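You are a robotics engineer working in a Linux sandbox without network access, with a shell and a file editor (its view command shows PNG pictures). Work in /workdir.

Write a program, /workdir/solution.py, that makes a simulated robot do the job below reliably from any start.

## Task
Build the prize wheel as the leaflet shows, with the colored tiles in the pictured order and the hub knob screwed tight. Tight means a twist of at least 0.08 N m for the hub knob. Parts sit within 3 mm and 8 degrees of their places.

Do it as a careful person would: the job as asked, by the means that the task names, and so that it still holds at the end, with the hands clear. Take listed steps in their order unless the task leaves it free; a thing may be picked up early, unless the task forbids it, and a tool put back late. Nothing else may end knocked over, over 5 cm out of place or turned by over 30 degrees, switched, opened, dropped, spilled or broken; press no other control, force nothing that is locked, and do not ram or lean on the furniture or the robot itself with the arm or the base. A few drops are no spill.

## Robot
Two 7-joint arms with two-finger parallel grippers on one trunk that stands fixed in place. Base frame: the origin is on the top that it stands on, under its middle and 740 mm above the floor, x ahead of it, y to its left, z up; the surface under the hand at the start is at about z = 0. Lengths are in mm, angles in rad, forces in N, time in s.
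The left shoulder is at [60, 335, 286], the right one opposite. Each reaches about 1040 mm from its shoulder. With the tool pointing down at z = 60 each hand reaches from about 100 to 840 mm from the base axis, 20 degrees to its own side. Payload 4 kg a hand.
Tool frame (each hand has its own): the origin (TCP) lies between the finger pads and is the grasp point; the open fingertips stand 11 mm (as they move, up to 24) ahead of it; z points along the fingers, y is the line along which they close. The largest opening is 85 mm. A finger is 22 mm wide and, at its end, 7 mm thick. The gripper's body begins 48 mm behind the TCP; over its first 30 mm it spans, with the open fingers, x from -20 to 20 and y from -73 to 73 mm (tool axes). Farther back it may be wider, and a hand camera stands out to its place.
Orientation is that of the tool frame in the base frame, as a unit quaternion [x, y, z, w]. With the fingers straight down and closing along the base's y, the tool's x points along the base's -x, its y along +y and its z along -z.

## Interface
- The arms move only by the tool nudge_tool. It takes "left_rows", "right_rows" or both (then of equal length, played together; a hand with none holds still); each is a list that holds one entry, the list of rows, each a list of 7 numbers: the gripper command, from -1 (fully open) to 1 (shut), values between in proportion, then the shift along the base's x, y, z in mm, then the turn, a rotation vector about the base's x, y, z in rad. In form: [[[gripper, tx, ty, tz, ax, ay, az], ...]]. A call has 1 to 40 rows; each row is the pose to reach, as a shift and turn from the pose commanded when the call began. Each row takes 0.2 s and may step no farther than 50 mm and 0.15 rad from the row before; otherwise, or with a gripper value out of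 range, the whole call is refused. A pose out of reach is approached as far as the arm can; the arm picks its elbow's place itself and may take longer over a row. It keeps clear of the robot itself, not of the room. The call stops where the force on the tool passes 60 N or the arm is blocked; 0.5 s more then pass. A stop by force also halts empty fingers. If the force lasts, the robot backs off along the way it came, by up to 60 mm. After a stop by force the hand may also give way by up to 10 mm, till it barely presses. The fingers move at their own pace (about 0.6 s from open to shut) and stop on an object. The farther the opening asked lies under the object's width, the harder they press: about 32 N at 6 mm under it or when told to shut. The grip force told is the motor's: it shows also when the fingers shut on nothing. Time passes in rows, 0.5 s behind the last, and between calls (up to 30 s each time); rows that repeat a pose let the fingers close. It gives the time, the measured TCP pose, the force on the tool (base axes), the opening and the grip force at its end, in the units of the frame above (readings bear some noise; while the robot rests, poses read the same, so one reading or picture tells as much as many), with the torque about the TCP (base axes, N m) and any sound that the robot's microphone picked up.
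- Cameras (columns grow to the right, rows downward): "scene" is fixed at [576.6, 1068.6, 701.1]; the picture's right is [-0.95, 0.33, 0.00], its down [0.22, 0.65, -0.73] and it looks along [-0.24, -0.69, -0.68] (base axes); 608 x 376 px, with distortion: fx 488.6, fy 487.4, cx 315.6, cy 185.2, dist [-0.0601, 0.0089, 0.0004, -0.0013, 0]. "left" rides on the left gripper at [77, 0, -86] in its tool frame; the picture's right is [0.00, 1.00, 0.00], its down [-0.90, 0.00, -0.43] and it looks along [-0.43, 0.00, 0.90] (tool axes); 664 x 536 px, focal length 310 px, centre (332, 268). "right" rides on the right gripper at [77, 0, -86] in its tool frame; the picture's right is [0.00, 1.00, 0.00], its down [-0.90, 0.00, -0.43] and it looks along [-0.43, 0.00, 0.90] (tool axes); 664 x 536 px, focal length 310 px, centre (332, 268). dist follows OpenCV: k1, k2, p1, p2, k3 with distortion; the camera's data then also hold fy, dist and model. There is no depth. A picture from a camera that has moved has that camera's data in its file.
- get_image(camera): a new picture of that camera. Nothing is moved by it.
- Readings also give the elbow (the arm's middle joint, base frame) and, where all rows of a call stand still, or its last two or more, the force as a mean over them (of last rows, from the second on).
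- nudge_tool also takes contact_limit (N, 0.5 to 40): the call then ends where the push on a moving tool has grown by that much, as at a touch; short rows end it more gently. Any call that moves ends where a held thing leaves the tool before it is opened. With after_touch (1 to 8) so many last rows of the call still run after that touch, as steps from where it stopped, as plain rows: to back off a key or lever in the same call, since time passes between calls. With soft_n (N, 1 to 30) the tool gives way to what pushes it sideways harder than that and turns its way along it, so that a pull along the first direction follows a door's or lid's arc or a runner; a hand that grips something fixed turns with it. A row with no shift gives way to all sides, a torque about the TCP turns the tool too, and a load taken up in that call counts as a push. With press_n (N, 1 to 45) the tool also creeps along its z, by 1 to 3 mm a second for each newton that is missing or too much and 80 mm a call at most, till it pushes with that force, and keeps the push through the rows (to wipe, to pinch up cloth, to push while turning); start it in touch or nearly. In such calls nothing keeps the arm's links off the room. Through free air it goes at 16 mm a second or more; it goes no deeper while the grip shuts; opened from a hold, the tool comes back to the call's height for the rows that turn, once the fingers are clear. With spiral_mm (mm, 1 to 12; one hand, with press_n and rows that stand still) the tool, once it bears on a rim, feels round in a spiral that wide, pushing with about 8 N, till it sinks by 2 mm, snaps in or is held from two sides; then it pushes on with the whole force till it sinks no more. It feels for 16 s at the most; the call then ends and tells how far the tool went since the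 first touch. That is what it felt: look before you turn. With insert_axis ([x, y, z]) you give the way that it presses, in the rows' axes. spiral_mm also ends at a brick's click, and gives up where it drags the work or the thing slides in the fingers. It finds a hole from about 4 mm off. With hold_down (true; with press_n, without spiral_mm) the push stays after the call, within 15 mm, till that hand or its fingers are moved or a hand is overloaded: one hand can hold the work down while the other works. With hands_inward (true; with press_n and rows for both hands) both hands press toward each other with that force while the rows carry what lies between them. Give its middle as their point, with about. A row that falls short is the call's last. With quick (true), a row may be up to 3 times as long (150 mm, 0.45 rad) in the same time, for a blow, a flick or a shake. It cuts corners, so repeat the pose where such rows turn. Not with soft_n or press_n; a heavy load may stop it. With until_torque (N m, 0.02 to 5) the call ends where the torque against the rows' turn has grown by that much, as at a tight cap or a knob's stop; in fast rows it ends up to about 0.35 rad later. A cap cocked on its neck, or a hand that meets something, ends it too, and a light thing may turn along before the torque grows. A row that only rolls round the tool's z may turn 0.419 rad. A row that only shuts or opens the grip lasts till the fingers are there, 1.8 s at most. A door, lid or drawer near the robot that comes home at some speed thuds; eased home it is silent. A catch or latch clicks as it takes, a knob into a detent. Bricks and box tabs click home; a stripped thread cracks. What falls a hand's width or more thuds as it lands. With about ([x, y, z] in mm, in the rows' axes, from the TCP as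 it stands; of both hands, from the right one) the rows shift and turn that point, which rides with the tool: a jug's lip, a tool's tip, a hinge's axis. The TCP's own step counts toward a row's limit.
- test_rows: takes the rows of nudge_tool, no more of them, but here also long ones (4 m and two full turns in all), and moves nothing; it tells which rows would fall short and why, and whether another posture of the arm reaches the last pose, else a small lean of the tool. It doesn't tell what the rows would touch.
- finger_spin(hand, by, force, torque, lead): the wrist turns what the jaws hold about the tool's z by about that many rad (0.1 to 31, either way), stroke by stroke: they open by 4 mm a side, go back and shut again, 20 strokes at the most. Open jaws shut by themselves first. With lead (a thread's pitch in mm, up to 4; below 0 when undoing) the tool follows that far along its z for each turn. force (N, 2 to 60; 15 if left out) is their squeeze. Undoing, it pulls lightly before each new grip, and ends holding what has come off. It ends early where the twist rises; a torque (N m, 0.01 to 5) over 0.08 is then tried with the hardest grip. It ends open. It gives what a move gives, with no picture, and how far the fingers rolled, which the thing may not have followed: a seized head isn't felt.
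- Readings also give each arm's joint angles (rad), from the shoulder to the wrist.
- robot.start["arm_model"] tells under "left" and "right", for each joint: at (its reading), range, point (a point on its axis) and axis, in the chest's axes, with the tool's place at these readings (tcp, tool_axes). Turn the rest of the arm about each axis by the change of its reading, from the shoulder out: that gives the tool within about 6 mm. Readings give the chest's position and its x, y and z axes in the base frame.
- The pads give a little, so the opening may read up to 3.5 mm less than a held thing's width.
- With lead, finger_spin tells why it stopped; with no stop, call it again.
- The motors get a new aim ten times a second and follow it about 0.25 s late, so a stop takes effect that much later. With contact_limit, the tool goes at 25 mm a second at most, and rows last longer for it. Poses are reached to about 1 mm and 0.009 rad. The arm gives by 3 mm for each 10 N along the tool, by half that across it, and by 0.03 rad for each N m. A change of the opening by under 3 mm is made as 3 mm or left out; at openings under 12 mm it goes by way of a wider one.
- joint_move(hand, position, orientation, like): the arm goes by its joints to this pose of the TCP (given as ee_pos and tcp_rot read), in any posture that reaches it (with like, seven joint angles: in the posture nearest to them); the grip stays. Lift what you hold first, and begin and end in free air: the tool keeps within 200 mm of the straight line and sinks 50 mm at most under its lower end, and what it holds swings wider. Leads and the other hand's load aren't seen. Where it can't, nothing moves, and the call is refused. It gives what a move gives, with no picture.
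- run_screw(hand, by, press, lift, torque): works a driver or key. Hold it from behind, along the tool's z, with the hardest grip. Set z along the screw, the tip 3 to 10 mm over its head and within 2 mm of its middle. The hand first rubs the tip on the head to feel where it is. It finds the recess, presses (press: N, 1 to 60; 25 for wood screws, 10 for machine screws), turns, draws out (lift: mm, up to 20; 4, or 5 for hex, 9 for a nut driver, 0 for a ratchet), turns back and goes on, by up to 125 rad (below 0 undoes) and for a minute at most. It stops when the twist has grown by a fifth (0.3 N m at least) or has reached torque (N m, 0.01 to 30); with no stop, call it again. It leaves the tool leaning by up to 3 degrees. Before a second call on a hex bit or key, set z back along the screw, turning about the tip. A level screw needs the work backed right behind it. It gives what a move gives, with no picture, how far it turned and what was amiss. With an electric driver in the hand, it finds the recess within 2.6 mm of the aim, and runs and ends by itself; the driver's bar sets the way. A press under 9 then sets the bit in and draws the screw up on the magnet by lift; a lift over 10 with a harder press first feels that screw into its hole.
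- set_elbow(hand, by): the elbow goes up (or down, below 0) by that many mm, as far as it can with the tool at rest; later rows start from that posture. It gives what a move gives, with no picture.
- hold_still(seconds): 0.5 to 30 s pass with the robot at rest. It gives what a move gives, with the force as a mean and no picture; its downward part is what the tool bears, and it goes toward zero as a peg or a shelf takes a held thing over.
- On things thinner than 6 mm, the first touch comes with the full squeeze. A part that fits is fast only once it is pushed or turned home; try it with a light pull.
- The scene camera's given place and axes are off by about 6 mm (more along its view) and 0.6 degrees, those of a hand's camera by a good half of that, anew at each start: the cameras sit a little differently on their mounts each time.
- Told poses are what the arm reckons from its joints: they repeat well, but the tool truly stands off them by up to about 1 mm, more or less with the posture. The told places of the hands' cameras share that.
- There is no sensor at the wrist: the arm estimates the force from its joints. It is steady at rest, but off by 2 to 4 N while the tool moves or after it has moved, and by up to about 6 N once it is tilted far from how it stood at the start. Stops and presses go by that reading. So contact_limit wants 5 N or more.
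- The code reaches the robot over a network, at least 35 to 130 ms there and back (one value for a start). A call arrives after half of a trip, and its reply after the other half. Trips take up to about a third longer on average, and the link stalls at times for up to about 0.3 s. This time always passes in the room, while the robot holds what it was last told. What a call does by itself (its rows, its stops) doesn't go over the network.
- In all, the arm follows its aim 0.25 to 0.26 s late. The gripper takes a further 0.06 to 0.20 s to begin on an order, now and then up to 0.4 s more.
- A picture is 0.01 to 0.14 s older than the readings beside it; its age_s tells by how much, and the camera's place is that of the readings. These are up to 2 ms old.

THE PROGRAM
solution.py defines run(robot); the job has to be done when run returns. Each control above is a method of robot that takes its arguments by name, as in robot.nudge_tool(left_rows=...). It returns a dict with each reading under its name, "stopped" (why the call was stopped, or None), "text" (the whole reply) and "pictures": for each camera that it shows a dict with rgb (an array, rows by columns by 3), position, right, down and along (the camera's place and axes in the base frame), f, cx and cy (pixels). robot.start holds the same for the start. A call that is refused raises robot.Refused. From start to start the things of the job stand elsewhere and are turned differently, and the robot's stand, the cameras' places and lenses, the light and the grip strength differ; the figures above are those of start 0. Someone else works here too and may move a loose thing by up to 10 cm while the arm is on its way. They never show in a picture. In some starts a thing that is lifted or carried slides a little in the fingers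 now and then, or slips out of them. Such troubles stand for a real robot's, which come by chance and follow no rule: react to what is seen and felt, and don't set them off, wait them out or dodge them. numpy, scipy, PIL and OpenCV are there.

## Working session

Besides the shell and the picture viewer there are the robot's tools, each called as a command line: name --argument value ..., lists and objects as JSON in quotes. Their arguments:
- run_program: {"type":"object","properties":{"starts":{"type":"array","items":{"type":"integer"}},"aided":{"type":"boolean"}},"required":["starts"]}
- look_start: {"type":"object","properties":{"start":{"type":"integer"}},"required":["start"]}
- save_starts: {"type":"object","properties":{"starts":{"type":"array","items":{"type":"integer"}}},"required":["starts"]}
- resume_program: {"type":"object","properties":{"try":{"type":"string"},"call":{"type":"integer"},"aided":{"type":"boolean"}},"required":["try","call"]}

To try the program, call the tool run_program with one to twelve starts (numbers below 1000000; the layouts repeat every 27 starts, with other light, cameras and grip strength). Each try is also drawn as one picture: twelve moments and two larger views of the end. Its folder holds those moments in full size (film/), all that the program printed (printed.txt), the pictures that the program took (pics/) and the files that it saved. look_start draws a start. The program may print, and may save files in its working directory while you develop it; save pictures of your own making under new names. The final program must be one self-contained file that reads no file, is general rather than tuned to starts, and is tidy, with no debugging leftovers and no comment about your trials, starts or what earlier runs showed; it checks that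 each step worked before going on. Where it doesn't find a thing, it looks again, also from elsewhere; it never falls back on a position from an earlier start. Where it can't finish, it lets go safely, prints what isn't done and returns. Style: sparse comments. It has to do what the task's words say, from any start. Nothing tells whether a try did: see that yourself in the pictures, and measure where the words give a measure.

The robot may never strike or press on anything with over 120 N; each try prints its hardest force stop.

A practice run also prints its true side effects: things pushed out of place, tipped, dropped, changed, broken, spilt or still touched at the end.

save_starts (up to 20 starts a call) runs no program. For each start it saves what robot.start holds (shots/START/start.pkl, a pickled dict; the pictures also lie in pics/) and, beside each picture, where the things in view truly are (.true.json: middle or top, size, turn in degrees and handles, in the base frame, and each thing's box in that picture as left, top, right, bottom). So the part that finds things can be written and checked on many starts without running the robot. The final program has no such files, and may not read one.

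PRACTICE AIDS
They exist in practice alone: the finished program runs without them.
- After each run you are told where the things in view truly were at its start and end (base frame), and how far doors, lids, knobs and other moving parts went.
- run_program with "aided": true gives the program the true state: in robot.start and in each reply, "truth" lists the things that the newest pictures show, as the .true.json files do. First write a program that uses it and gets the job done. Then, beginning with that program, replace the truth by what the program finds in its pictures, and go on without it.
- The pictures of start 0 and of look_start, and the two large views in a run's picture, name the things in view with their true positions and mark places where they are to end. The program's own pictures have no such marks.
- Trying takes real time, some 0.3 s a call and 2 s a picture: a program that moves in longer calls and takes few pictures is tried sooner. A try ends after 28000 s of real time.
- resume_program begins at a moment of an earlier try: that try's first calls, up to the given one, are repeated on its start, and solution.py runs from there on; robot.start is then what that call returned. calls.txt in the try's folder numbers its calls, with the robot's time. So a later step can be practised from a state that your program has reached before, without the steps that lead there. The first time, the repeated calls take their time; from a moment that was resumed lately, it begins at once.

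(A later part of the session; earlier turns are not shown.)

View /workdir/v/a.png

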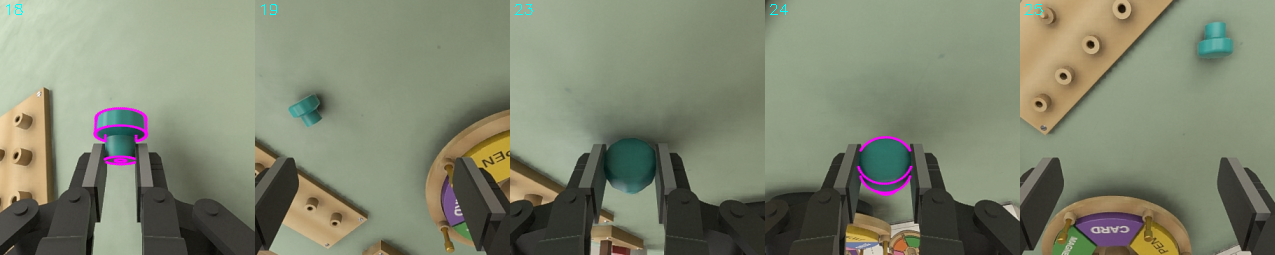

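```bash
cd /workdir; wc -l dev/*.py; cat mk.sh; cat dev/g_job.py
```

```text
  110 dev/a_head.py
  133 dev/b_shape.py
   46 dev/base.py
  110 dev/c_parts.py
  230 dev/d_view.py
  109 dev/dbg.py
   33 dev/e1.py
  192 dev/e_arm.py
  108 dev/f_find.py
  746 dev/g_job.py
   65 dev/kin.py
   64 dev/x1.py
   16 dev/x2.py
    9 dev/x3.py
   29 dev/x4.py
    9 dev/y1.py
    3 dev/y2.py
   21 dev/y3.py
 2033 total
#!/bin/bash
cd /workdir/dev; cat a_head.py b_shape.py c_parts.py d_view.py e_arm.py f_find.py g_job.py "$@" > ../solution.py; python3 -m py_compile ../solution.py

# ---------------------------------------------------------------- the parts

@dataclass(eq=False)
class Part:
    name: str
    shape: Shape
    colours: list  # sets of colours to look for
    rests: list  # orientations in which it may lie
    level: float = 0.0  # height of its origin when it stands on the table
    turns: int = 1  # how many turns about its axis look alike; 0 for a round part
    flips: bool = False  # whether it is the same either way up
    grips: list = ()
    base: "Part" = None
    seat: Pose = None  # in the frame of the base
    entry: float = 0.0  # how far above the seat it may first meet the base
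    drop: float = 0.0  # how far above the seat the fingers may let go
    pushes: tuple = (7,)  # with which it is pressed into the seat
    slender: bool = False  # too much so to stand on the table
    tilts: tuple = (0, PI)  # of its axis, when it is at rest
    pose: Pose = None
    sure: bool = False  # measured from nearby, and not missed since
    tamped: bool = False
    done: bool = False

    def alike(self, pose):
        return [pose * flat(0, 0, 0, a) for a in np.arange(self.turns or 12) * 2 * PI / (self.turns or 12)]


@dataclass(eq=False)
class Grip:
    cost: float
    tool: Pose  # in the frame of the part
    width: float
    pinch: tuple

    @property
    def opening(self):
        return min(self.width + 11, 85)


def spun(count, period=2 * PI, tip=np.zeros(3)):
    return [rotm(EZ * period * k / count) @ rotm(tip) for k in range(count)]


def tumbled(most):
    """Orientations of a round part, its axis up to that many degrees off the vertical."""
    return [R for tilt in np.radians(np.arange(0, most + 1, 22.5))
            for R in spun(max(1, round(16 * np.sin(tilt))), tip=EY * tilt)]


def grips(width, pinch, depths, spins, most_lean, cost=0.0):
    """The pinch point lies at a depth behind the fingertips; a leaning pad may also take it near its corner."""
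    found = []
    for spin, lean, depth in product(spins, range(-most_lean, most_lean + 1, 5), depths):
        tool = hand_down(pinch, np.radians(spin), np.radians(lean))
        for aside in (0, -5.5, 5.5) if abs(lean) >= 10 else (0,):
            found.append(Grip(cost + abs(lean) / 6 + (depths[0] - depth) / 2 + abs(aside) / 3,
                              tool * Pose((aside, 0, depth - tip_reach(width))), width, pinch))
    return found


TURNS = np.radians(sorted(range(-180, 180, 30), key=abs))
KNOB_TORQUE, KNOB_PITCH = 0.12, 1.0
WOOD, TEAL = ("wood", "brown", "orange", "pale orange", "yellow"), ("teal", "dark teal")


def kit():
    around = range(0, 360, 30)
    foot = Part("foot", FOOT, [("black",)], spun(24), done=True)
    bearing = Part("bearing", BEARING, [("white", "black")], tumbled(90), 3.5, 0, True,
                   grips(22, (0, 0, 0), [2.6, 1.4], around, 90), foot, flat(0, 0, FOOT_TOP + 3.5),
                   entry=AXLE_TOP - FOOT_TOP, drop=SHOULDER - FOOT_TOP + 3)
    wheel = Part("wheel", WHEEL, [WOOD + TILE_ORDER + TEAL + ("white",)], spun(6, PI / 3), 0, 6, False,
                 grips(34, (0, 0, 22), [9], around, 0), foot, flat(0, 0, FOOT_TOP + 7), entry=AXLE_TOP - FOOT_TOP - 7)
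    tile_grips = grips(49, (0, 0, 3), [3.3], [90, 270], 45) + grips(80.4, (14, 0, 2), [4, 2], [0, 180], 50, 4)
    tiles = [Part(f"{colour} tile", TILE, [(colour, f"pale {colour}")], spun(24), 6.5, 1, True, tile_grips, wheel,
                  flat(*polar(TILE_CIRCLE, a, POCKET_FLOOR + 6.5), a), entry=5.5)
             for colour, a in zip(TILE_ORDER, np.radians(range(30, 360, 60)))]
    peg_grips = grips(9.6, (0, 0, 14), [7, 3], around, 90)
    pegs = [Part("peg", PEG, [("yellow", "orange"), WOOD], tumbled(180), 19, 0, False, peg_grips, wheel,
                 flat(*at, POCKET_FLOOR + 19), entry=12, drop=4, pushes=(10, 18), slender=True, tilts=(0, 1.52))
            for at in polygon(SOCKET_CIRCLE, 6)]
    washer = Part("washer", WASHER, [("white",)], tumbled(90), 2, 0, True, grips(26, (0, 0, 0), [3.5, 1.2], around, 90),
                  wheel, flat(0, 0, HUB_TOP + 2), entry=16, drop=8)
    knob_grips = grips(29.6, (0, 0, 6), [7, 3], around, 180)
    knob_grips += [grip for grip in grips(17.8, (0, 0, -9.5), [6, 3], around, 180)
                   if grip.tool(hand_shape(18).cloud)[:, 2].max() < -0.5]
    knob = Part("knob", KNOB, [TEAL], tumbled(180), 13, 0, False, knob_grips, wheel,
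                flat(0, 0, HUB_TOP + 17), entry=12, drop=10)
    post = Part("post", POST, [("brown",), WOOD], spun(6, PI / 2) + spun(12, PI, EY * PI / 2), 40, 4, True,
                grips(14, (0, 0, 17), [9, 4], range(0, 360, 90), 90), foot, flat(POST_HOLE, 0, FOOT_TOP + 28),
                entry=12, drop=6, pushes=(10, 18), slender=True)
    pointer = Part("pointer", POINTER, [("red",), ("red", "pink")], spun(24), 6, 1, True,
                   grips(24, (0, 0, 2), [6, 4, 2.5], [0, 180], 45), post, flat(0, 0, 34), entry=12, drop=6, pushes=(10, 18))
    return foot, bearing, wheel, tiles, pegs, washer, knob, post, pointer


# ---------------------------------------------------------------- the bench

class Bench:
    """Keeps track of where the things are."""

    def __init__(self, robot):
        self.robot = robot
        self.arm, self.idle = Arm(robot, "left"), Arm(robot, "right")
        (self.foot, self.bearing, self.wheel, self.tiles, self.pegs,
         self.washer, self.knob, self.post, self.pointer) = kit()
        self.rack = Part("rack", LONG_RACK, [WOOD + TEAL + ("white", "black")], spun(24))
        self.stand = Part("stand", SHORT_RACK, [WOOD + ("red",)], spun(12, PI), turns=2)
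        self.steps = [self.bearing, self.wheel, *self.tiles, *self.pegs, self.washer, self.knob, self.post, self.pointer]
        self.things = [self.foot, self.rack, self.stand, *self.steps]
        self.scene_camera = Camera(Pose())
        self.overviews, self.ground = [], []
        self.tight, self.why = False, "a part is not in its place"

    @property
    def arms(self):
        return self.arm, self.idle

    def scene(self, reply=None):
        picture = (reply or self.robot.get_image(camera="scene"))["pictures"]["scene"]
        return View(picture, self.scene_camera, told_camera(picture))

    def others(self, part, near, reach=150):
        return [(t.shape, t.pose) for t in self.things if t is not part and t is not self.arm.load
                and t.pose and norm(t.pose.p - near) < reach + t.shape.radius]

    def occluders(self, part, views):
        found = self.others(part, part.pose.p)
        return found + [(self.arm.load.shape, v.tool * self.arm.held) for v in views[-1:] if self.arm.load]

    def put(self, part, pose):
        """Notes a new pose, for the part and for what sits on it."""
        for t in self.steps:
            if t.done and t.base is part:
                self.put(t, t.pose.shifted(pose.p - part.pose.p) if t is self.wheel else pose * part.pose.inv() * t.pose)
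        part.pose = pose

    def accept(self, part, pose, views):
        """Notes a measured pose: of those that look alike, the one that fits what was known."""
        if part.flips and pose.axis[2] < 0:
            pose = pose * Pose(R=rotm(EX * PI))
        if pose.tilt < 0.035 and not (part is self.wheel and part.done):
            pose = pose.levelled()
        known = part.pose or pose
        if not part.turns:
            pose = Pose(pose.p, swing(known.axis, pose.axis) @ known.R)
        pose = min(part.alike(pose), key=lambda p: angle(p, known) - 4 * self.tiles_seen(part, p, views))
        if part is self.wheel and part.done and norm(pose.p - known.p) > 4:
            self.put(self.foot, self.foot.pose.shifted((pose.p - known.p) * [1, 1, 0]))
            self.foot.sure = False
        self.put(part, pose)
        part.sure = True

    def tiles_seen(self, part, pose, views):
        """How many of the part's tiles show their colour where they would be."""
        return sum(colour_share(views, TILE, pose * tile.seat, tile.colours[0]) > 0.4
                   for tile in self.tiles if tile.done and tile.base is part)

    def inside(self, point):
        """How far a point lies within the area over which the kit was laid out."""
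        if len(self.ground) < 3:
            return -1000.0
        return cv2.pointPolygonTest(cv2.convexHull(np.float32(self.ground)), tuple(map(float, point[:2])), True)

    def plausible(self, pose):
        """Tells a thing from its drawing on the leaflet."""
        return pose.on_table or self.inside(pose.p) > -60

    def spotted(self, views, part):
        found = [pose for view in views for pose in sightings([view], part) if self.plausible(pose)]
        return sorted(found, key=merit, reverse=True)

    def scan(self, near):
        """Wide views from above the places known to be free, the nearest first."""
        yield self.scene()
        spots = self.ground or [arm.aim.p[:2] for arm in self.arms]
        for turn in (0, 2.2, -2.2):
            visited = []
            for spot in sorted(spots, key=lambda s: norm(s - near[:2])):
                arm = self.arm if self.ground else min(self.arms, key=lambda a: norm(a.aim.p[:2] - spot))
                away = spot - arm.kin.shoulder[:2]
                tool = hand_down([*(spot + unit(away) * max(280 - norm(away), 0)), OVERHEAD + 25], heading(away) + PI + turn)
                if all(norm(spot - other) > 170 for other in visited) and arm.reaches(tool, OVERHEAD):
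                    visited.append(spot)
                    arm.travel(tool, OVERHEAD)
                    yield arm.look()

    def sight(self, part):
        """Finds roughly where a thing stands."""
        views, scan = self.overviews, self.scan(self.foot.pose.p if self.foot.pose else np.zeros(3))
        while True:
            for pose in self.spotted(views, part):
                free = all(shape.distance(at.inv()([pose.p])) > 5 for shape, at in self.others(part, pose.p))
                if free and pose.overlap > 0.7 and pose.support > 0.33:
                    part.pose = pose
                    self.ground.append(pose.p[:2])
                    return
            views = [next(scan, None)]
            if not views[0]:
                raise Trouble(f"the {part.name} is not to be seen")
            self.overviews += views

    def stereo(self, point, turn=0.0, height=135):
        """Two views of the point from side by side."""
        arm = self.arm
        facing = heading(-arm.aim.R[:, 0]) + turn
        for lean, off_axis, turn in product((0, -0.35, -0.6), (0.4, 0.22, 0.03), TURNS):
            tool = hand_down((0, 0, height), facing + turn, lean)
            eye, ray = tool(TOLD_MOUNT.p), tool.R @ (-np.sin(off_axis), 0, np.cos(off_axis))
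            tool = arm.above(tool.shifted((point - eye - ray * (point[2] - eye[2]) / ray[2]) * [1, 1, 0]))
            pair = sorted((tool.shifted(side * 65 * tool.R[:, 1]) for side in (-1, 1)), key=lambda p: norm(p.p - arm.aim.p))
            if all(arm.kin.solve(p) is not None and self.inside(p.p) > -130 for p in pair) and all(map(arm.reaches, pair)):
                arm.opening = arm.opening if arm.load else 85
                with suppress(Trouble):
                    return [arm.travel(p) or arm.look() for p in pair]
                break
        return []

    def recognise(self, part, views):
        """Looks for a part in a pair of close views and notes its pose."""
        if not views:
            return False
        if part.shape.extent > 60:
            others = self.others(part, views[0].tool.p, 300)
            rough = [pose for pose in self.spotted(views, part)[:3] if pose.overlap > 0.55]
            rough += [pose.turned(rotm(EZ * PI), pose(part.shape.middle)) for pose in rough if part is self.rack]
            rough += [pose * flat(0, 0, 0, a) for pose in rough for a in (-0.1, 0.1) if part is self.foot]
            sigma = [5, 5, 2, 0.05, 0.05, 0.2] if part is self.wheel else [5, 5, 0.5, 0, 0, 0.2]
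            found = [fit(views, part.shape, pose, sigma, COARSE, others) for pose in rough]
            found.sort(key=lambda p: -p.support)
        else:
            found = sightings(views, part, [(t.shape, t.pose) for t in (self.rack, self.stand) if t.sure])
            found = [pose for pose in found if merit(pose) > 1.15 and self.plausible(pose)]
        taken = [t.pose.p for t in self.steps if t is not part and t.shape is part.shape and t.sure]
        for pose in found:
            if pose.support > 0.4 and all(norm(pose.p - p) > 8 for p in taken):
                self.accept(part, pose, views)
                return True
        return False

    def confirm(self, part, views):
        """Measures a part that should be about where it was; tells whether it is."""
        others, last = self.occluders(part, views), part.pose
        tip = 0.02 if last.tilt > 0.05 else 0.005
        sigma = [5, 5, 0.8, tip, tip, 0.15 * bool(part.turns)]
        pose = best(fit(views, part.shape, last, sigma, spans, others, last.R) for spans in (FINE, COARSE))
        if pose.count < 25:  # too little of it shows to tell
            return part.sure
        if part in (self.wheel, self.foot) and pose.support < 0.7:
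            start = pose if part is self.wheel else last
            turned = (fit(views, part.shape, start * flat(0, 0, 0, a), sigma, COARSE[2:], others, last.R) for a in SIXTH)
            pose = best([pose, *(p for p in turned if p.count > pose.count / 2)])
        newest = fit(views[-1:], part.shape, pose, [0.3] * 3 + [0] * 3, (1.5,), others)
        note("confirm", part, pose, newest.support)
        part.sure = pose.support > 0.4 and (newest.support > 0.4 or newest.count < 25)
        if part.sure:
            self.accept(part, pose, views)
        return part.sure

    def locate(self, part):
        """Makes sure of a part: first where it was, then further afield."""
        guide = self.wheel if part is self.foot else part.base
        if part.done and not part.sure and guide.done and part is not self.wheel:
            guide.sure = False
            self.locate(guide)
        near = part.pose.p
        for turn in (0, PI / 2):
            views = [] if part.sure else self.stereo(part.pose(part.shape.middle), turn)
            if part.sure or part.done and views and self.confirm(part, views) or self.recognise(part, views):
                return
        tried = []
        for view in self.scan(near):
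            for pose in self.spotted([view], part)[:3]:
                if all(norm(pose.p - p) > 50 for p in tried):
< truncated lines 299-460 >
... reach_for(self, part, grip):
        """Closes the fingers on a part, looking twice on the way."""
        arm, views = self.arm, []
        arm.opening = grip.opening
        for approach in (arm.above, lambda tool: tool.raised(32)):
            (arm.move if views else arm.travel)(approach(part.pose * grip.tool))
            views.append(arm.look())
            was = part.pose
            if not self.confirm(part, views) or angle(was, part.pose) > 0.3:
                raise Trouble(f"the {part.name} is not where it was")
        tool = part.pose * grip.tool
        arm.follow([tool.raised(22), tool], 5, contact_limit=7)
        if arm.pose.p[2] > tool.p[2] + 2.5:
            part.sure = False
            raise Trouble(f"something is in the way of the {part.name}")
        arm.width = grip.width
        arm.grip(0)
        if not arm.holds():
            part.sure = False
            arm.grip(grip.opening)
            raise Trouble(f"the fingers missed the {part.name}")
        view = arm.look()
        axes = frame(view.tool.R[:, 1])
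        pose = view.tool * grip.tool.inv()
        pose = pose.shifted(axes @ ((part.pose.p - pose.p) @ axes * [1, 0, 1]))
        pose = fit([view], part.shape, pose, [0.15, 0.2, 0.1, 0.003, 0.003, 0.003], FINE, self.others(part, pose.p), axes)
        arm.load, arm.hold = part, grip
        arm.held = view.tool.inv() * pose
        note("taken", part, pose, (arm.held * grip.tool).p)

    def pick(self, part, grip):
        self.reach_for(part, grip)
        self.arm.move(self.arm.aim.raised(30), 10)

    def feel_hold(self, view):
        """Measures whether the load has slid or turned between the pads; tells whether it could be seen."""
        arm, part = self.arm, self.arm.load
        measure = partial(fit, [view], part.shape, others=self.others(part, view.tool.p),
                          axes=frame(view.tool.R[:, 1]), pivot=arm.hold.pinch)
        swivel = 0 if part in self.pegs else 0.1  # a peg's tip shows too faintly to tell
        sigma = [0.2, 0.2, 2, 0.005, swivel, 0.03 * bool(part.turns)]
        same = measure(view.tool * arm.held, [0.2, 0.2, 0.4, 0.003, 0.003, 0.003], (2, 1.5))
        pose = best(measure(view.tool * arm.held, sigma, spans) for spans in (FINE, COARSE, WIDE))
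        if swivel and pose.support < 0.75:
            turns = [EZ * a for a in SIXTH] if part is self.wheel else [view.tool.R[:, 1] * a for a in SIXTH[::2] * 1.5]
            pose = best([pose, *(measure(same.turned(rotm(t), same(arm.hold.pinch)), sigma, COARSE[1:]) for t in turns)])
        held = view.tool.inv() * pose
        note("held", part, same.support, pose.support, held.p - arm.held.p, np.degrees(rotv(held.R @ arm.held.R.T)))
        if pose.support > max(same.support + 0.15 * (part.shape.girth < 35), 0.45):
            arm.held = held
        return max(same.support, pose.support) > (0.45 if swivel else 0.25)

    def release(self):
        arm, part = self.arm, self.arm.load
        if part:
            part.pose, part.sure, arm.load = arm.pose * arm.held, False, None
            arm.grip(min(arm.width + 5, 85))
        arm.move(arm.above(arm.aim.raised(10), CRUISE + 5), 12)

    def set_down(self, choices):
        """Lays the load in the first of the choices of poses that the arm can reach."""
        arm = self.arm
        goal = next(filter(None, (self.best_goal(goals, 6) for goals in choices)), None)
        if not goal:
            raise Trouble(f"there is no way to set the {arm.load.name} down")
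        arm.travel((goal * arm.held.inv()).raised(20))
        self.feel_hold(arm.look())
        tool = goal * arm.held.inv()
        arm.move(tool.raised(12), 10)
        arm.move(tool.raised(-1), 2, contact_limit=5)
        self.release()

    def put_aside(self):
        """Frees the hand: the load goes on the table, if need be just as it is held."""
        arm, part = self.arm, self.arm.load
        spots = self.free_spots(part)[:30:10]
        as_held = [[part.shape.grounded(Pose(spot, R @ arm.aim.R @ arm.held.R)) for R in spun(12)] for spot in spots]
        self.set_down([self.resting(part, spot, PI / 2 * part.slender) for spot in spots] + as_held)

    def shift(self, part, make_room=True):
        """Sets a part down at a free spot, nearer to upright or within easier reach; else one that is in its way."""
        now, spots = part.pose.tilt, self.free_spots(part)[:30:10]
        tilts = [PI / 2] if part.slender else [PI / 2 * (now > 1.9), min(now, 0.7) if part.flips else now]
        for tilt in tilts:
            choices = [self.resting(part, spot, tilt) for spot in spots]
            grip = self.plan(part, [goal.raised(min(part.drop, 6)) for goals in choices for goal in goals])
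            if grip:
                self.pick(part, grip)
                return self.set_down(choices)
        part.sure = False
        for other in self.steps if make_room else ():
            if other is not part and not other.done and other.shape.distance(other.pose.inv()(part.pose(part.shape.cloud))) < 10:
                self.locate(other)
                return self.shift(other, False)
        raise Trouble(f"the {part.name} can't be taken up")

    def insert(self, part):
        """Brings the load over its seat and down, as far as it goes with ease."""
        arm = self.arm
        seat = self.best_goal(self.seats(part), part.drop)
        if not seat:
            raise Trouble(f"there is no way to bring the {part.name} to its place")
        sidestep = Pose((0, 22 * (part is self.pointer), 0))  # it would hide the post
        arm.travel((seat * arm.held.inv()).raised(part.entry + 16) * sidestep)
        for aside in (0, 0, 1.3, -1.3, 2.6, -2.6):
            for height in (7, 3):
                view = arm.look()
                self.feel_hold(view)
                if part is not self.wheel and not self.confirm(part.base, [view]):
                    raise Trouble(f"the {part.base.name} is not where it was")
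                seat = min(self.seats(part), key=lambda s: angle(s, seat))
                tool = (seat * arm.held.inv()).shifted(aside * frame(view.tool.R[:, 1])[:, 0])
                arm.move(tool.raised(part.entry + height), 12)
            arm.move(tool.raised(-1.5), 1.6, contact_limit=5)
            note("touch", part, arm.pose.p - tool.p, arm.read("ft_force"))
            if part.slender or arm.pose.p[2] < tool.p[2] + max(part.entry - 5, part.drop):
                for force in part.pushes:
                    arm.press(force, 5)
                    note("press", part, force, arm.pose.p - tool.p, arm.read("ft_force"))
                    if arm.pose.p[2] < tool.p[2] + 1:
                        break
            view = arm.look()
            seen, off = self.feel_hold(view), seat.inv() * view.tool * arm.held
            note("in", part, seen, off)
            if seen and -8 < off.p[2] < part.drop + 2 and off.tilt < 0.12:
                return
            arm.move(arm.aim.raised(tool.p[2] + part.entry + 16 - arm.aim.p[2]), 8)
        part.base.sure = False
        raise Trouble(f"the {part.name} does not go in")

    def from_above(self, point, gap):
        """The upright hand with its fingertips at a point, turned as little as may be."""
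        arm = self.arm
        for lean, turn in product(np.radians(range(0, -40, -5)), TURNS):
            tool = hand_down(point, heading(-arm.aim.R[:, 0]) + turn, lean) * Pose((0, 0, -tip_reach(gap)))
            if arm.kin.solve(tool) is not None and arm.kin.solve(arm.above(tool)) is not None and arm.reaches(tool):
                return tool
        raise Trouble("a place is out of reach")

    def tamp(self, part):
        """Presses a part home with the fingertips, astride the axle where it is on that."""
        arm, seat = self.arm, self.seat(part)
        arm.opening = 14.5 if part in (self.bearing, self.washer) else 0
        tool = self.from_above([*seat.p[:2], seat(part.shape.cloud)[:, 2].max()], arm.opening)
        arm.travel(arm.above(tool))
        arm.move(tool.raised(part.pose.p[2] - seat.p[2] + 5), 12)
        arm.move(tool.raised(-2), 2, contact_limit=5)
        force, most = 12, 20 if part in self.tiles else 45
        for _ in range(14):
            before = arm.pose.p[2] - tool.p[2]
            arm.press(force, 8)
            note("tamp", part, force, arm.pose.p - tool.p, arm.read("ft_force"))
            if before - (arm.pose.p[2] - tool.p[2]) < 5:
                if before < 1.2 or force == most and before - (arm.pose.p[2] - tool.p[2]) < 0.5:
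                    break
                force = min(force + 6, most)
        part.tamped = True
        arm.move(arm.aim.raised(3), 3)
        arm.grip(30)
        self.release()

    def screw(self):
        """Turns the knob between the fingers until the twist rises."""
        arm = self.arm
        arm.load, self.knob.sure, self.tight = None, False, False
        for _ in range(4):
            text = arm.call("finger_spin", hand=arm.name, by=20.0, force=15, torque=KNOB_TORQUE, lead=KNOB_PITCH)
            if "rose to the torque" in text:
                self.tight = True
                break
        arm.opening = 50
        self.release()

    def inspect(self, part, views):
        """Looks for a part in or above its seat, and notes whether it is home."""
        seat = self.seat(part)
        sigma = [0.7, 0.7, 2, 0.01, 0.01, 0.03 * bool(part.turns)]
        pose = best(fit(views, part.shape, seat.raised(height), sigma, COARSE[2:], self.others(part, seat.p))
                    for height in np.arange(0, part.entry + 1, 4))
        note("inspect", part, pose.support, colour_share(views, part.shape, pose, part.colours[0]), pose.p - seat.p, np.degrees(angle(pose, seat)))
        part.pose, part.sure = pose, pose.support > 0.45 and colour_share(views, part.shape, pose, part.colours[0]) > 0.35
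        part.done = part.sure and self.started(part) and pose.p[2] < seat.p[2] + (2.6 if part.tamped else 1.8)

    def started(self, part):
        """Whether a part is in its seat or on the way into it."""
        seat = self.seat(part)
        off = seat.inv()(part.pose.p)
        return norm(off[:2]) < 2.3 and -3 < off[2] < part.drop + 3.5 and angle(part.pose, seat) < 0.1

    def check(self, part):
        arm = self.arm
        arm.grip(70)
        views = [arm.look()]
        aside = max((arm.aim.shifted(side * 50 * arm.aim.R[:, 1]) for side in (-1, 1)),
                    key=lambda tool: -abs(norm((tool.p - arm.kin.shoulder)[:2]) - 450))
        arm.move(arm.above(aside, CRUISE + 5))
        views.append(arm.look())
        if part is self.wheel:
            part.pose = self.seat(part)
            self.confirm(part, views)
        else:
            self.confirm(part.base, views)
        self.inspect(part, views)

    # ------------------------------------------------------------ the steps

    def advance(self, part, attempt):
        """Takes a part one stage nearer to its place."""
        arm = self.arm
        self.locate(part.base)
        if not arm.load:
            self.locate(part)
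            if self.started(part) and part not in (self.knob, self.wheel) and (part is self.bearing or attempt % 3):
                self.tamp(part)
                return self.check(part)
            if part in (self.wheel, self.post):
                part.pose = min(part.alike(part.pose), key=lambda p: angle(p, self.foot.pose))
            goals = [seat.raised(part.drop) for seat in self.seats(part)]
            grip = self.plan(part, goals, 0 if part is self.knob else 0.45 if part in self.tiles else PI)
            if not grip:
                return self.shift(part)
            if part is self.knob and self.started(part):
                self.reach_for(part, grip)
            else:
                self.pick(part, grip)
        if part is not self.knob or not self.started(part):
            self.insert(part)
        if part is self.knob:
            self.screw()
        else:
            self.release()
        self.check(part)
        part.done = part.done and (part is not self.knob or self.tight)

    def recover(self, attempt):
        arm = self.arm
        if arm.load and not arm.holds():
            part, arm.load = arm.load, None
            part.pose, part.sure = Pose([*arm.pose.p[:2], part.level]), False
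        arm.move(arm.above(arm.aim), 15)
        if arm.load and attempt % 2:
            self.put_aside()

    def fit_in(self, part):
        for attempt in range(10):
            if part.done:
                return
            try:
                self.advance(part, attempt)
            except Trouble as trouble:
                self.why = str(trouble)
                with suppress(Trouble):
                    self.recover(attempt)
        if not part.done:
            raise Trouble(self.why)

    def turn_wheel(self):
        """Leads the wheel by a peg until the tiles stand to the foot's arm as pictured."""
        arm, wheel = self.arm, self.wheel
        by = wrap(self.foot.pose.yaw - wheel.pose.yaw)
        peg = self.pegs[3]
        grip = self.plan(peg, [peg.pose.turned(rotm(EZ * by), wheel.pose.p)], 0)
        if grip:
            self.reach_for(peg, grip)
            arm.follow([arm.aim.turned(rotm(EZ * by * s), wheel.pose.p) for s in np.linspace(0.1, 1, 10)], 3, contact_limit=10)
            self.release()
            self.put(wheel, wheel.pose.turned(rotm(EZ * by)))
        wheel.sure = False
        self.locate(wheel)

    def review(self):
        """A last look at all that shows; tells whether it is as it should be."""
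        self.wheel.sure = False
        self.locate(self.wheel)
        for _ in range(3):
            if abs(wrap(self.foot.pose.yaw - self.wheel.pose.yaw)) > 0.05:
                self.turn_wheel()
        doubtful = [*self.tiles, *self.pegs, self.knob, self.post, self.pointer]
        for turn in (0, PI / 2, PI / 2):
            views = self.stereo(self.wheel.pose.p, turn) if doubtful else []
            if views and self.confirm(self.wheel, views):
                for part in doubtful:
                    self.inspect(part, views)
                doubtful = [part for part in doubtful if not part.done]
        return not doubtful

    def run(self):
        try:
            if not self.ground:
                self.survey()
            for _ in range(3):
                for part in self.steps:
                    if not part.done:
                        checkpoint(self, part)
                    self.fit_in(part)
                if self.review():
                    break
        except (Trouble, self.robot.Refused) as trouble:
            print(f"Stopped: {trouble}.")
        with suppress(Trouble, self.robot.Refused):
            if self.arm.load:
                self.put_aside()
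            self.park(self.arm)
        missing = [part.name for part in self.steps if not part.done]
        print(f"Not in place: {', '.join(missing)}." if missing else "The prize wheel is built.")


def run(robot):
    Job(robot).run()
```

```bash
cd /workdir; sed -n 295,465p dev/g_job.py
```

```text
                views.append(arm.look())
                height = CRUISE
            if self.recognise(wheel, views[-1:]):
                wheel.pose, mount = WHEEL.grounded(wheel.pose.levelled()), TOLD_MOUNT
                for _ in range(2):
                    shifts = [(0, 0, 0), *product((-3, 3), (-3, 3), (-6, 0, 6))]
                    mount = best(fit_mount(views, mount * Pose(shift), wheel.pose) for shift in shifts)
                note("calibrated", mount)
                if mount.support > 0.72:
                    arm.camera.mount = mount
                    self.confirm(wheel, views)
                    return
            else:
                wheel.sure = False
                self.locate(wheel)
        raise Trouble("the hand's camera can't be measured")

    def survey(self):
        start = self.robot.start
        self.overviews = [self.scene(start), *(arm.view(start["pictures"][arm.name]) for arm in self.arms)]
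        self.sight(self.foot)
        self.arm, self.idle = sorted(self.arms, key=lambda a: norm(a.kin.shoulder - self.foot.pose.p))
        self.park(self.idle)
        self.sight(self.wheel)
        self.calibrate()
        self.overviews.append(self.scene())
        for tile in self.tiles:
            self.sight(tile)
        for part in (self.rack, self.stand):
            self.sight(part)
            self.locate(part)
            self.ground[-1] = part.pose.p[:2]
        self.ground += [p[:2] for p in self.rack.pose([(x, 20, 0) for x in (-120, 120)])]
        for peg, slot in zip(self.pegs, PEG_SLOTS):
            peg.pose, peg.sure = self.rack.pose * flat(*slot, 8 + peg.level), True
        for part, stud in zip((self.bearing, self.washer, self.knob), STUDS):
            part.pose = self.rack.pose * flat(*stud, 15 + part.level)
        for part in (self.post, self.pointer):
            part.pose = self.stand.pose.raised(16)
        for group in ((self.washer, self.bearing, self.knob), (self.post, self.pointer), self.tiles):
            for part in group:
                if not part.sure:
                    views = self.stereo(part.pose.p)
                    for other in group:
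                        if not other.sure and norm(other.pose.p - part.pose.p) < 120:
                            self.recognise(other, views)
        self.foot.done = False
        self.locate(self.foot)
        self.foot.done = True


# ---------------------------------------------------------------- the job

class Job(Bench):
    def awkwardness(self, part, tool, width, opening):
        """What it costs to have the hand there, and the angle of its last joint; None where it can't be."""
        arm, lean = self.arm, PI - tool.tilt
        if lean > 1.15 or lean > 0.55 and self.inside(tool.p - 300 * tool.axis) < -60:
            return None
        q = arm.kin.solve(tool)
        if q is None or arm.kin.solve(arm.above(tool)) is None:
            return None
        others = self.others(part, tool.p, 150 + 200 * lean) + [(ARM_BASE, Pose(a.kin.shoulder)) for a in self.arms]
        shut, wide = hand_shape(round(width)), hand_shape(round(opening))
        room = min(clearance(wide, tool.raised(2), others, 4), 2 + clearance(shut, tool, others, 2))
        if room < 0.3 or clearance(shut, tool, others, 2) < 0.15:
            return None
        return 1.5 * (4 - room) + 3 * lean ** 2 + 5 * max(abs(q[6]) - 2.6, 0), q[6]

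    def plan(self, part, goals, most_lean=PI):
        """The best grip that can both take the part and bring it to one of the goals."""
        queue = [(grip.cost, i, "own", 0) for i, grip in enumerate(part.grips) if PI - grip.tool.tilt < most_lean + 0.01]
        heapify(queue)
        known, asked = {}, 0
        while queue and asked < 12:
            cost, i, stage, wrist = heappop(queue)
            grip = part.grips[i]
            if stage == "own":
                here = self.awkwardness(part, part.pose * grip.tool, grip.width, grip.opening)
                if here:
                    heappush(queue, (cost + here[0] + 0.2 * abs(here[1] - self.arm.joints[6]), i, "taken", here[1]))
            elif stage == "taken":
                costs = []
                for tool in (goal * grip.tool for goal in goals):
                    key = tuple(np.round(np.r_[tool.p, 50 * tool.R.ravel()] + 0.137))
                    if key not in known:
                        known[key] = self.awkwardness(part, tool, grip.width, min(grip.width + 5, 85))
                    costs += [known[key][0] + 0.2 * abs(known[key][1] - wrist)] if known[key] else []
                if costs:
                    heappush(queue, (cost + min(costs), i, "brought", 0))
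            elif self.arm.reaches(part.pose * grip.tool):
                note("plan", part, cost, grip.tool, grip.width)
                return grip
            else:
                asked += 1
        return None

    def best_goal(self, goals, drop):
        arm, ranked = self.arm, []
        for goal in goals:
            there = self.awkwardness(arm.load, (goal * arm.held.inv()).raised(drop + 1.5), arm.width, min(arm.width + 5, 85))
            if there:
                ranked.append((there[0] + 0.4 * abs(there[1] - arm.joints[6]), goal))
        for _, goal in sorted(ranked, key=lambda r: r[0])[:6]:
            if arm.reaches(goal * arm.held.inv()):
                return goal
        return None

    def seats(self, part):
        if part in (self.wheel, self.pointer):
            return [Pose((part.base.pose * part.seat).p, rotm(EZ * self.heading_of(part)))]
        return part.alike(part.base.pose * part.seat)

    def heading_of(self, part):
        base = part.base
        return min((p.yaw for p in base.alike(base.pose)), key=lambda yaw: abs(wrap(yaw - self.foot.pose.yaw)))

    def seat(self, part):
        return min(self.seats(part), key=lambda s: angle(s, part.pose))

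    def free_spots(self, part):
        """Bare places on the table that the arm reaches with ease, the best first."""
        low, high = np.min(self.ground, 0), np.max(self.ground, 0)
        spots = []
        for x, y in product(np.arange(low[0], high[0] + 1, 20), np.arange(low[1], high[1] + 1, 20)):
            spots.append(np.array([x, y, 0.0]))
        ranked = []
        for p in [np.r_[self.ground[1], 0], *spots]:
            if self.inside(p) > -1 and 280 < norm((p - self.arm.kin.shoulder)[:2]) < 640:
                room = min([s.distance(at.inv()([p + EZ * (at.p[2] + 3)])) for s, at in self.others(part, p)] + [150])
                if room > part.shape.extent + 8:
                    ranked.append((norm(p - part.pose.p) - 8 * min(room, part.shape.extent + 70), p))
        return [p for _, p in sorted(ranked, key=lambda r: r[0])]

    def resting(self, part, spot, tilt):
        """The poses in which a part lies at a spot with its axis tilted that much."""
        poses = [Pose(spot, R) for R in spun(12, tip=EY * tilt)]
        if tilt:
            poses = [pose for p in poses for pose in part.alike(p)]
        return [part.shape.grounded(pose) for pose in poses]

    # ------------------------------------------------------------ handling

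    def reach_for(self, part, grip):
        """Closes the fingers on a part, looking twice on the way."""
        arm, views = self.arm, []
        arm.opening = grip.opening
        for approach in (arm.above, lambda tool: tool.raised(32)):
            (arm.move if views else arm.travel)(approach(part.pose * grip.tool))
            views.append(arm.look())
            was = part.pose
            if not self.confirm(part, views) or angle(was, part.pose) > 0.3:
                raise Trouble(f"the {part.name} is not where it was")
        tool = part.pose * grip.tool
        arm.follow([tool.raised(22), tool], 5, contact_limit=7)
        if arm.pose.p[2] > tool.p[2] + 2.5:
            part.sure = False
            raise Trouble(f"something is in the way of the {part.name}")
        arm.width = grip.width
        arm.grip(0)
        if not arm.holds():
            part.sure = False
            arm.grip(grip.opening)
            raise Trouble(f"the fingers missed the {part.name}")
        view = arm.look()
        axes = frame(view.tool.R[:, 1])
        pose = view.tool * grip.tool.inv()
        pose = pose.shifted(axes @ ((part.pose.p - pose.p) @ axes * [1, 0, 1]))
        pose = fit([view], part.shape, pose, [0.15, 0.2, 0.1, 0.003, 0.003, 0.003], FINE, self.others(part, pose.p), axes)
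        arm.load, arm.hold = part, grip
        arm.held = view.tool.inv() * pose
```

```bash
cd /workdir; cat dev/a_head.py dev/b_shape.py dev/c_parts.py
```

```text
"""Builds the prize wheel: bearing, wheel, tiles, pegs, washer, knob, post, pointer."""
from contextlib import suppress
from dataclasses import dataclass
from functools import cached_property, lru_cache, partial
from heapq import heapify, heappop, heappush
from itertools import product

import cv2
import numpy as np
from scipy.spatial.transform import Rotation as Rot

PI = np.pi
EX, EY, EZ = np.eye(3)


# ---------------------------------------------------------------- geometry

def rotm(v):
    return cv2.Rodrigues(np.asarray(v, float))[0]


def rotv(R):
    return Rot.from_matrix(R).as_rotvec()


def wrap(a, period=2 * PI):
    return (a + period / 2) % period - period / 2


def unit(v):
    return v / np.linalg.norm(v, axis=-1, keepdims=True)


def norm(v):
    return float(np.linalg.norm(v))


def heading(v):
    return float(np.arctan2(v[1], v[0]))


def polar(r, a, z=0.0):
    return np.array([r * np.cos(a), r * np.sin(a), z])


def swing(a, b):
    """The least rotation that takes the direction a to b."""
    axis = np.cross(a, b)
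    if norm(axis) < 1e-9:
        return np.eye(3) if a @ b > 0 else rotm(PI * unit(np.cross(a, [0.6, 0.8, 0.1])))
    return rotm(unit(axis) * np.arctan2(norm(axis), a @ b))


def frame(y):
    """Axes with that y, the x level and the z upward."""
    x = unit(np.cross(y, EZ))
    return np.c_[x, y, np.cross(x, y)]


class Pose:
    def __init__(self, p=(0, 0, 0), R=None):
        self.p = np.array(p, float)
        self.R = np.eye(3) if R is None else np.array(R, float)

    def __call__(self, X):
        return np.asarray(X, float) @ self.R.T + self.p

    def __mul__(self, other):
        return Pose(self(other.p), self.R @ other.R)

    def inv(self):
        return Pose(-self.R.T @ self.p, self.R.T)

    def shifted(self, d):
        return Pose(self.p + d, self.R)

    def raised(self, height):
        return self.shifted(EZ * height)

    def turned(self, R, about=None):
        about = self.p if about is None else about
        return Pose(about + R @ (self.p - about), R @ self.R)

    @property
    def yaw(self):
        return heading(self.R[:, 0])

    @property
    def axis(self):
        return self.R[:, 2]

    @property
    def tilt(self):
        return float(np.arccos(np.clip(self.R[2, 2], -1, 1)))

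    def levelled(self):
        return self.turned(swing(self.axis, EZ))


def between(a, b, s):
    return Pose(a.p + s * (b.p - a.p), rotm(s * rotv(b.R @ a.R.T)) @ a.R)


def angle(a, b):
    return norm(rotv(a.R @ b.R.T))


def flat(x, y, z, yaw=0.0):
    return Pose((x, y, z), rotm(EZ * yaw))


# ---------------------------------------------------------------- shapes

class Shape:
    """A part as convex solids, and the edges by which it is found in a picture."""

    def __init__(self, step=1.5, brass=False):
        self.step, self.brass = step, brass
        self.solids, self.barrels = [], []
        self.points, self.tangents = np.zeros((0, 3)), np.zeros((0, 3))
        self.weights, self.shades = np.zeros(0), np.zeros(0)

    def add(self, points, tangents, weight, shade=0):
        """An edge; its shade is 1 where it is known to be lighter on its right, and -1 on its left."""
        if weight:
            self.shades = np.r_[self.shades, np.full(len(points), shade)]
            self.points = np.r_[self.points, points]
            self.tangents = np.r_[self.tangents, np.broadcast_to(tangents, points.shape)]
            self.weights = np.r_[self.weights, np.full(len(points), weight)]
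        return self

    def line(self, a, b, weight=1.0):
        a, b = np.array(a, float), np.array(b, float)
        n = max(1, round(norm(b - a) / self.step))
        return self.add(a + (b - a) * ((np.arange(n) + 0.5) / n)[:, None], unit(b - a), weight)

    def loop(self, corners, z, weight=1.0):
        for a, b in zip(corners, np.roll(corners, -1, 0)):
            self.line([*a, z], [*b, z], weight)
        return self

    def ring(self, r, z, at=(0, 0), weight=1.0, shade=0):
        a = np.linspace(0, 2 * PI, max(16, round(2 * PI * r / self.step)), endpoint=False)
        c, s = np.cos(a), np.sin(a)
        return self.add(np.c_[at[0] + r * c, at[1] + r * s, 0 * a + z], np.c_[-s, c, 0 * a], weight, shade)

    def solid(self, corners, z0, z1):
        corners = np.array(corners, float)
        side = unit(np.roll(corners, -1, 0) - corners)
        normals = np.c_[side[:, 1], -side[:, 0], np.zeros(len(side))]
        offsets = (normals[:, :2] * corners).sum(1)
        hull = np.r_[np.c_[corners, 0 * offsets + z0], np.c_[corners, 0 * offsets + z1]]
        self.solids.append((np.r_[normals, [EZ, -EZ]], np.r_[offsets, z1, -z0], hull))
        return self

    def prism(self, corners, z0, z1, top=1.0, bottom=1.0, sides=1.0):
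        for c in corners:
            self.line([*c, z0], [*c, z1], sides)
        return self.solid(corners, z0, z1).loop(corners, z1, top).loop(corners, z0, bottom)

    def cylinder(self, r, z0, z1, at=(0, 0), top=1.0, bottom=1.0, sides=1.0):
        if sides:
            self.barrels.append((np.array([*at, 0.0]), r, z0, z1, sides))
        return self.solid(polygon(r, 24) + at, z0, z1).ring(r, z1, at, top).ring(r, z0, at, bottom)

    def hides(self, points, eye):
        """Which of the points a solid hides from the eye (both in the shape's frame)."""
        hidden = np.zeros(len(points), bool)
        rays = eye - points
        for normals, offsets, _ in self.solids:
            room = offsets - 0.08 - points @ normals.T
            rate = rays @ normals.T
            t = room / np.where(np.abs(rate) < 1e-9, 1e-9, rate)
            hidden |= np.where(rate < 0, t, 0).max(1) < np.where(rate >= 0, t, 1).min(1)
        return hidden

    def edges(self, eye):
        P, T, W = [self.points], [self.tangents], [self.weights]
        for at, r, z0, z1, weight in self.barrels:
            d = (eye - at)[:2]
            if norm(d) > 2 * r:
                n = max(2, round((z1 - z0) / self.step))
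                z = z0 + (z1 - z0) * (np.arange(n) + 0.5) / n
                for sign in (-1, 1):
                    P.append(at + polar(r, heading(d) + sign * np.arccos(r / norm(d))) + z[:, None] * EZ)
                    T.append(np.tile(EZ, (n, 1)))
                    W.append(np.full(n, weight))
        P, T, W = np.concatenate(P), np.concatenate(T), np.concatenate(W)
        shades = np.pad(self.shades, (0, len(W) - len(self.shades)))
        seen = ~self.hides(P, eye)
        return P[seen], T[seen], W[seen], shades[seen]

    @cached_property
    def patch(self):
        """The hulls of what shows the part's own colour."""
        return [hull for _, _, hull in self.solids]

    @cached_property
    def cloud(self):
        return np.concatenate([self.points[::2], *(hull for _, _, hull in self.solids)])

    @cached_property
    def radius(self):
        return float(np.linalg.norm(self.cloud, axis=1).max())

    @cached_property
    def middle(self):
        return (self.cloud.min(0) + self.cloud.max(0)) / 2

    @cached_property
    def extent(self):
        return float(np.linalg.norm(self.cloud - self.middle, axis=1).max())

    @cached_property
    def girth(self):
        return float(np.linalg.norm((self.cloud - self.middle)[:, :2], axis=1).max())

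    def grounded(self, pose):
        return pose.raised(-pose(self.cloud)[:, 2].min())

    def distance(self, points):
        """About how far the nearest of the points is from the solids; below 0 inside them."""
        return min((points @ normals.T - offsets).max(1).min() for normals, offsets, _ in self.solids)


def polygon(r, n):
    a = np.arange(n) * 2 * PI / n
    return r * np.c_[np.cos(a), np.sin(a)]


def box(x0, x1, y0, y1):
    return np.array([(x0, y0), (x1, y0), (x1, y1), (x0, y1)], float)


def clearance(shape, pose, others, most=12.0):
    """The room between a shape and the table or the other shapes."""
    points = pose(shape.cloud)
    room = min(most, points[:, 2].min())
    for other, at in others:
        near = points[np.linalg.norm(points - at.p, axis=1) < other.radius + 3 * most]
        if len(near):
            room = min(room, other.distance(at.inv()(near)), shape.distance((pose.inv() * at)(other.cloud)))
    return float(room)

# ---------------------------------------------------------------- the kit

# The leaflet's view from above, counter-clockwise from the pointer.
TILE_ORDER = ("pink", "blue", "yellow", "purple", "green", "orange")

FOOT_TOP, SHOULDER, AXLE_TOP, POST_HOLE = 18.0, 57.5, 73.0, 126.0
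POCKET_FLOOR, RIM_TOP, SOCKET_TOP, HUB_TOP, SOCKET_CIRCLE, TILE_CIRCLE = 5.0, 10.0, 17.0, 32.0, 92.5, 59.5
PEG_SLOTS = [(x, 0) for x in range(-100, 101, 40)]
STUDS = [(80, 42), (30, 42), (-30, 42)]


def foot_shape():
    s = Shape(2.5).cylinder(74.8, 0, 14, bottom=0.3, sides=0)
    s.prism(box(70, 143.8, -17.9, 17.9), 0, FOOT_TOP, bottom=0.3)
    s.step = 1.2
    s.loop(box(-4.4, 4.4, -4.4, 4.4) + (POST_HOLE, 0), FOOT_TOP)
    s.cylinder(3.9, FOOT_TOP, SHOULDER, top=0, bottom=0, sides=0.5)
    return s.cylinder(3, SHOULDER, AXLE_TOP, bottom=0, top=0.5)


def wheel_shape():
    s = Shape(3).solid(polygon(100, 24), 0, POCKET_FLOOR).ring(100, RIM_TOP).ring(84.7, RIM_TOP, weight=0.5)
    s.step = 1.4
    s.cylinder(17, POCKET_FLOOR, HUB_TOP, bottom=0.3, sides=0.5).ring(4.25, HUB_TOP)
    for at in polygon(SOCKET_CIRCLE, 6):
        s.cylinder(6.75, RIM_TOP, SOCKET_TOP, at, bottom=0, sides=0).ring(3.2, SOCKET_TOP, at)
    return s


def tile_shape():
    a = np.radians(np.linspace(-28.7, 28.7, 9))
    outline = np.r_[[(35.1, -17.8)], 83.8 * np.c_[np.cos(a), np.sin(a)], [(35.1, 17.8)]]
    return Shape(1.5).prism(outline - (TILE_CIRCLE, 0), -6.5, 6.5, sides=0)


def post_shape():
    s = Shape(1.2).prism(box(-6.8, 6.8, -6.8, 6.8), -28, 28)
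    tenon = box(-4, 4, -4, 4)
    return s.prism(tenon, 28, 39.4, bottom=0).prism(tenon, -39.4, -28, top=0)


def pointer_shape():
    s = Shape(1).prism([(-46, -0.6), (-12, -11.8), (11.8, -11.8), (11.8, 11.8), (-12, 11.8), (-46, 0.6)], -5.9, 5.9)
    return s.loop(box(-4.35, 4.35, -4.35, 4.35), 5.9).loop(box(-4.35, 4.35, -4.35, 4.35), -5.9)


def bearing_shape():
    """Its side mirrors the surroundings, so it is known by the light and dark rings on its faces."""
    s = Shape(0.9).cylinder(10.9, -3.5, 3.5, top=0.7, bottom=0.1, sides=0.1)
    for side in (-1, 1):
        for r, weight, shade in ((9.3, 1, 1), (6.0, 1, -1), (4.2, 0.3, 1)):
            s.ring(r, 3.5 * side, weight=weight, shade=shade * side)
    s.patch = Shape().solid(polygon(10.9, 24), 2.5, 3.5).patch
    return s


def long_rack_shape():
    s = Shape(3).prism(box(-135, 135, -25, 65), 0, 8, bottom=0.3, sides=0)
    s.step = 1.2
    for at in PEG_SLOTS:
        s.cylinder(7.2, 8, 20, at, top=0.3, bottom=0, sides=0).ring(4.7, 44.7, at)
    for at in STUDS:
        s.solid(polygon(6, 8) + at, 8, 15).solid(polygon(2.7, 8) + at, 15, 25)
    return s


FOOT, WHEEL, TILE, POST, POINTER = foot_shape(), wheel_shape(), tile_shape(), post_shape(), pointer_shape()
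BEARING = bearing_shape()
WASHER = Shape(0.9).cylinder(13, -2, 2).ring(4.4, 2, shade=1).ring(4.4, -2, shade=-1)
PEG = Shape(0.8, brass=True).cylinder(2.9, -19, 10.2, top=0).cylinder(4.7, 10.2, 17.7)
KNOB = Shape(1).cylinder(8.9, -13, 2, top=0).cylinder(14.9, 2, 12).ring(3, -13)
LONG_RACK = long_rack_shape()
SHORT_RACK = Shape(2).prism(box(-75, 75, -22, 22), 0, 16, bottom=0.5)
ARM_BASE = Shape(10).cylinder(58, -290, 70)


def tip_reach(gap):
    """How far the fingertips stand ahead of the TCP."""
    return float(np.sqrt(57.15 ** 2 - (gap / 2 - 6) ** 2) - 32.85)


def pads_shape(gap):
    s, tip = Shape(1), tip_reach(gap)
    for side in (-1, 1):
        inner, outer = side * gap / 2, side * (gap / 2 + 6.6)
        s.solid(box(-11, 11, *sorted((inner, outer))), tip - 37.3, tip)
        for x, y in ((11, inner), (11, outer), (-11, inner)):
            s.line((x, y, tip - 36), (x, y, tip - 6))
        s.line((-6, inner, tip), (6, inner, tip)).line((-10, inner, tip - 37.3), (10, inner, tip - 37.3))
        s.line((11, inner, tip - 37.3), (11, outer, tip - 37.3))
    return s


@lru_cache(None)
def hand_shape(gap, margin=0.0, camera=True):
    s, tip = Shape(2), tip_reach(gap)
    for side in (-1, 1):
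        def span(a, b):
            return sorted((side * (gap / 2 + a), side * (gap / 2 + b)))
        s.prism(box(-11 - margin, 11 + margin, *span(-margin, 6.6 + margin)), tip - 38, tip - 3.5 + margin, 0, 0)
        s.prism(box(-8 - margin, 8 + margin, *span(-margin, 6.6 + margin)), tip - 3.5, tip + margin, 1, 0, 0)
        s.prism(box(-9, 9, *span(6, 14)), tip - 38, tip - 7, 0, 0)
        s.solid(box(-15, 15, *span(1, 22)), tip - 48, tip - 36)
        s.solid(box(-21, 21, *sorted((side * (gap / 2 - 3), side * min(gap / 2 + 42, 76)))), -90, tip - 44)
    s.step = 10
    s.prism(box(-38, 38, -45, 45), -130, -58, 1, 0)
    if camera:
        s.prism(box(30, 102, -25, 25), -120, -70, 1, 0).prism(polygon(50, 8), -340, -130, 0, 0)
    return s
```

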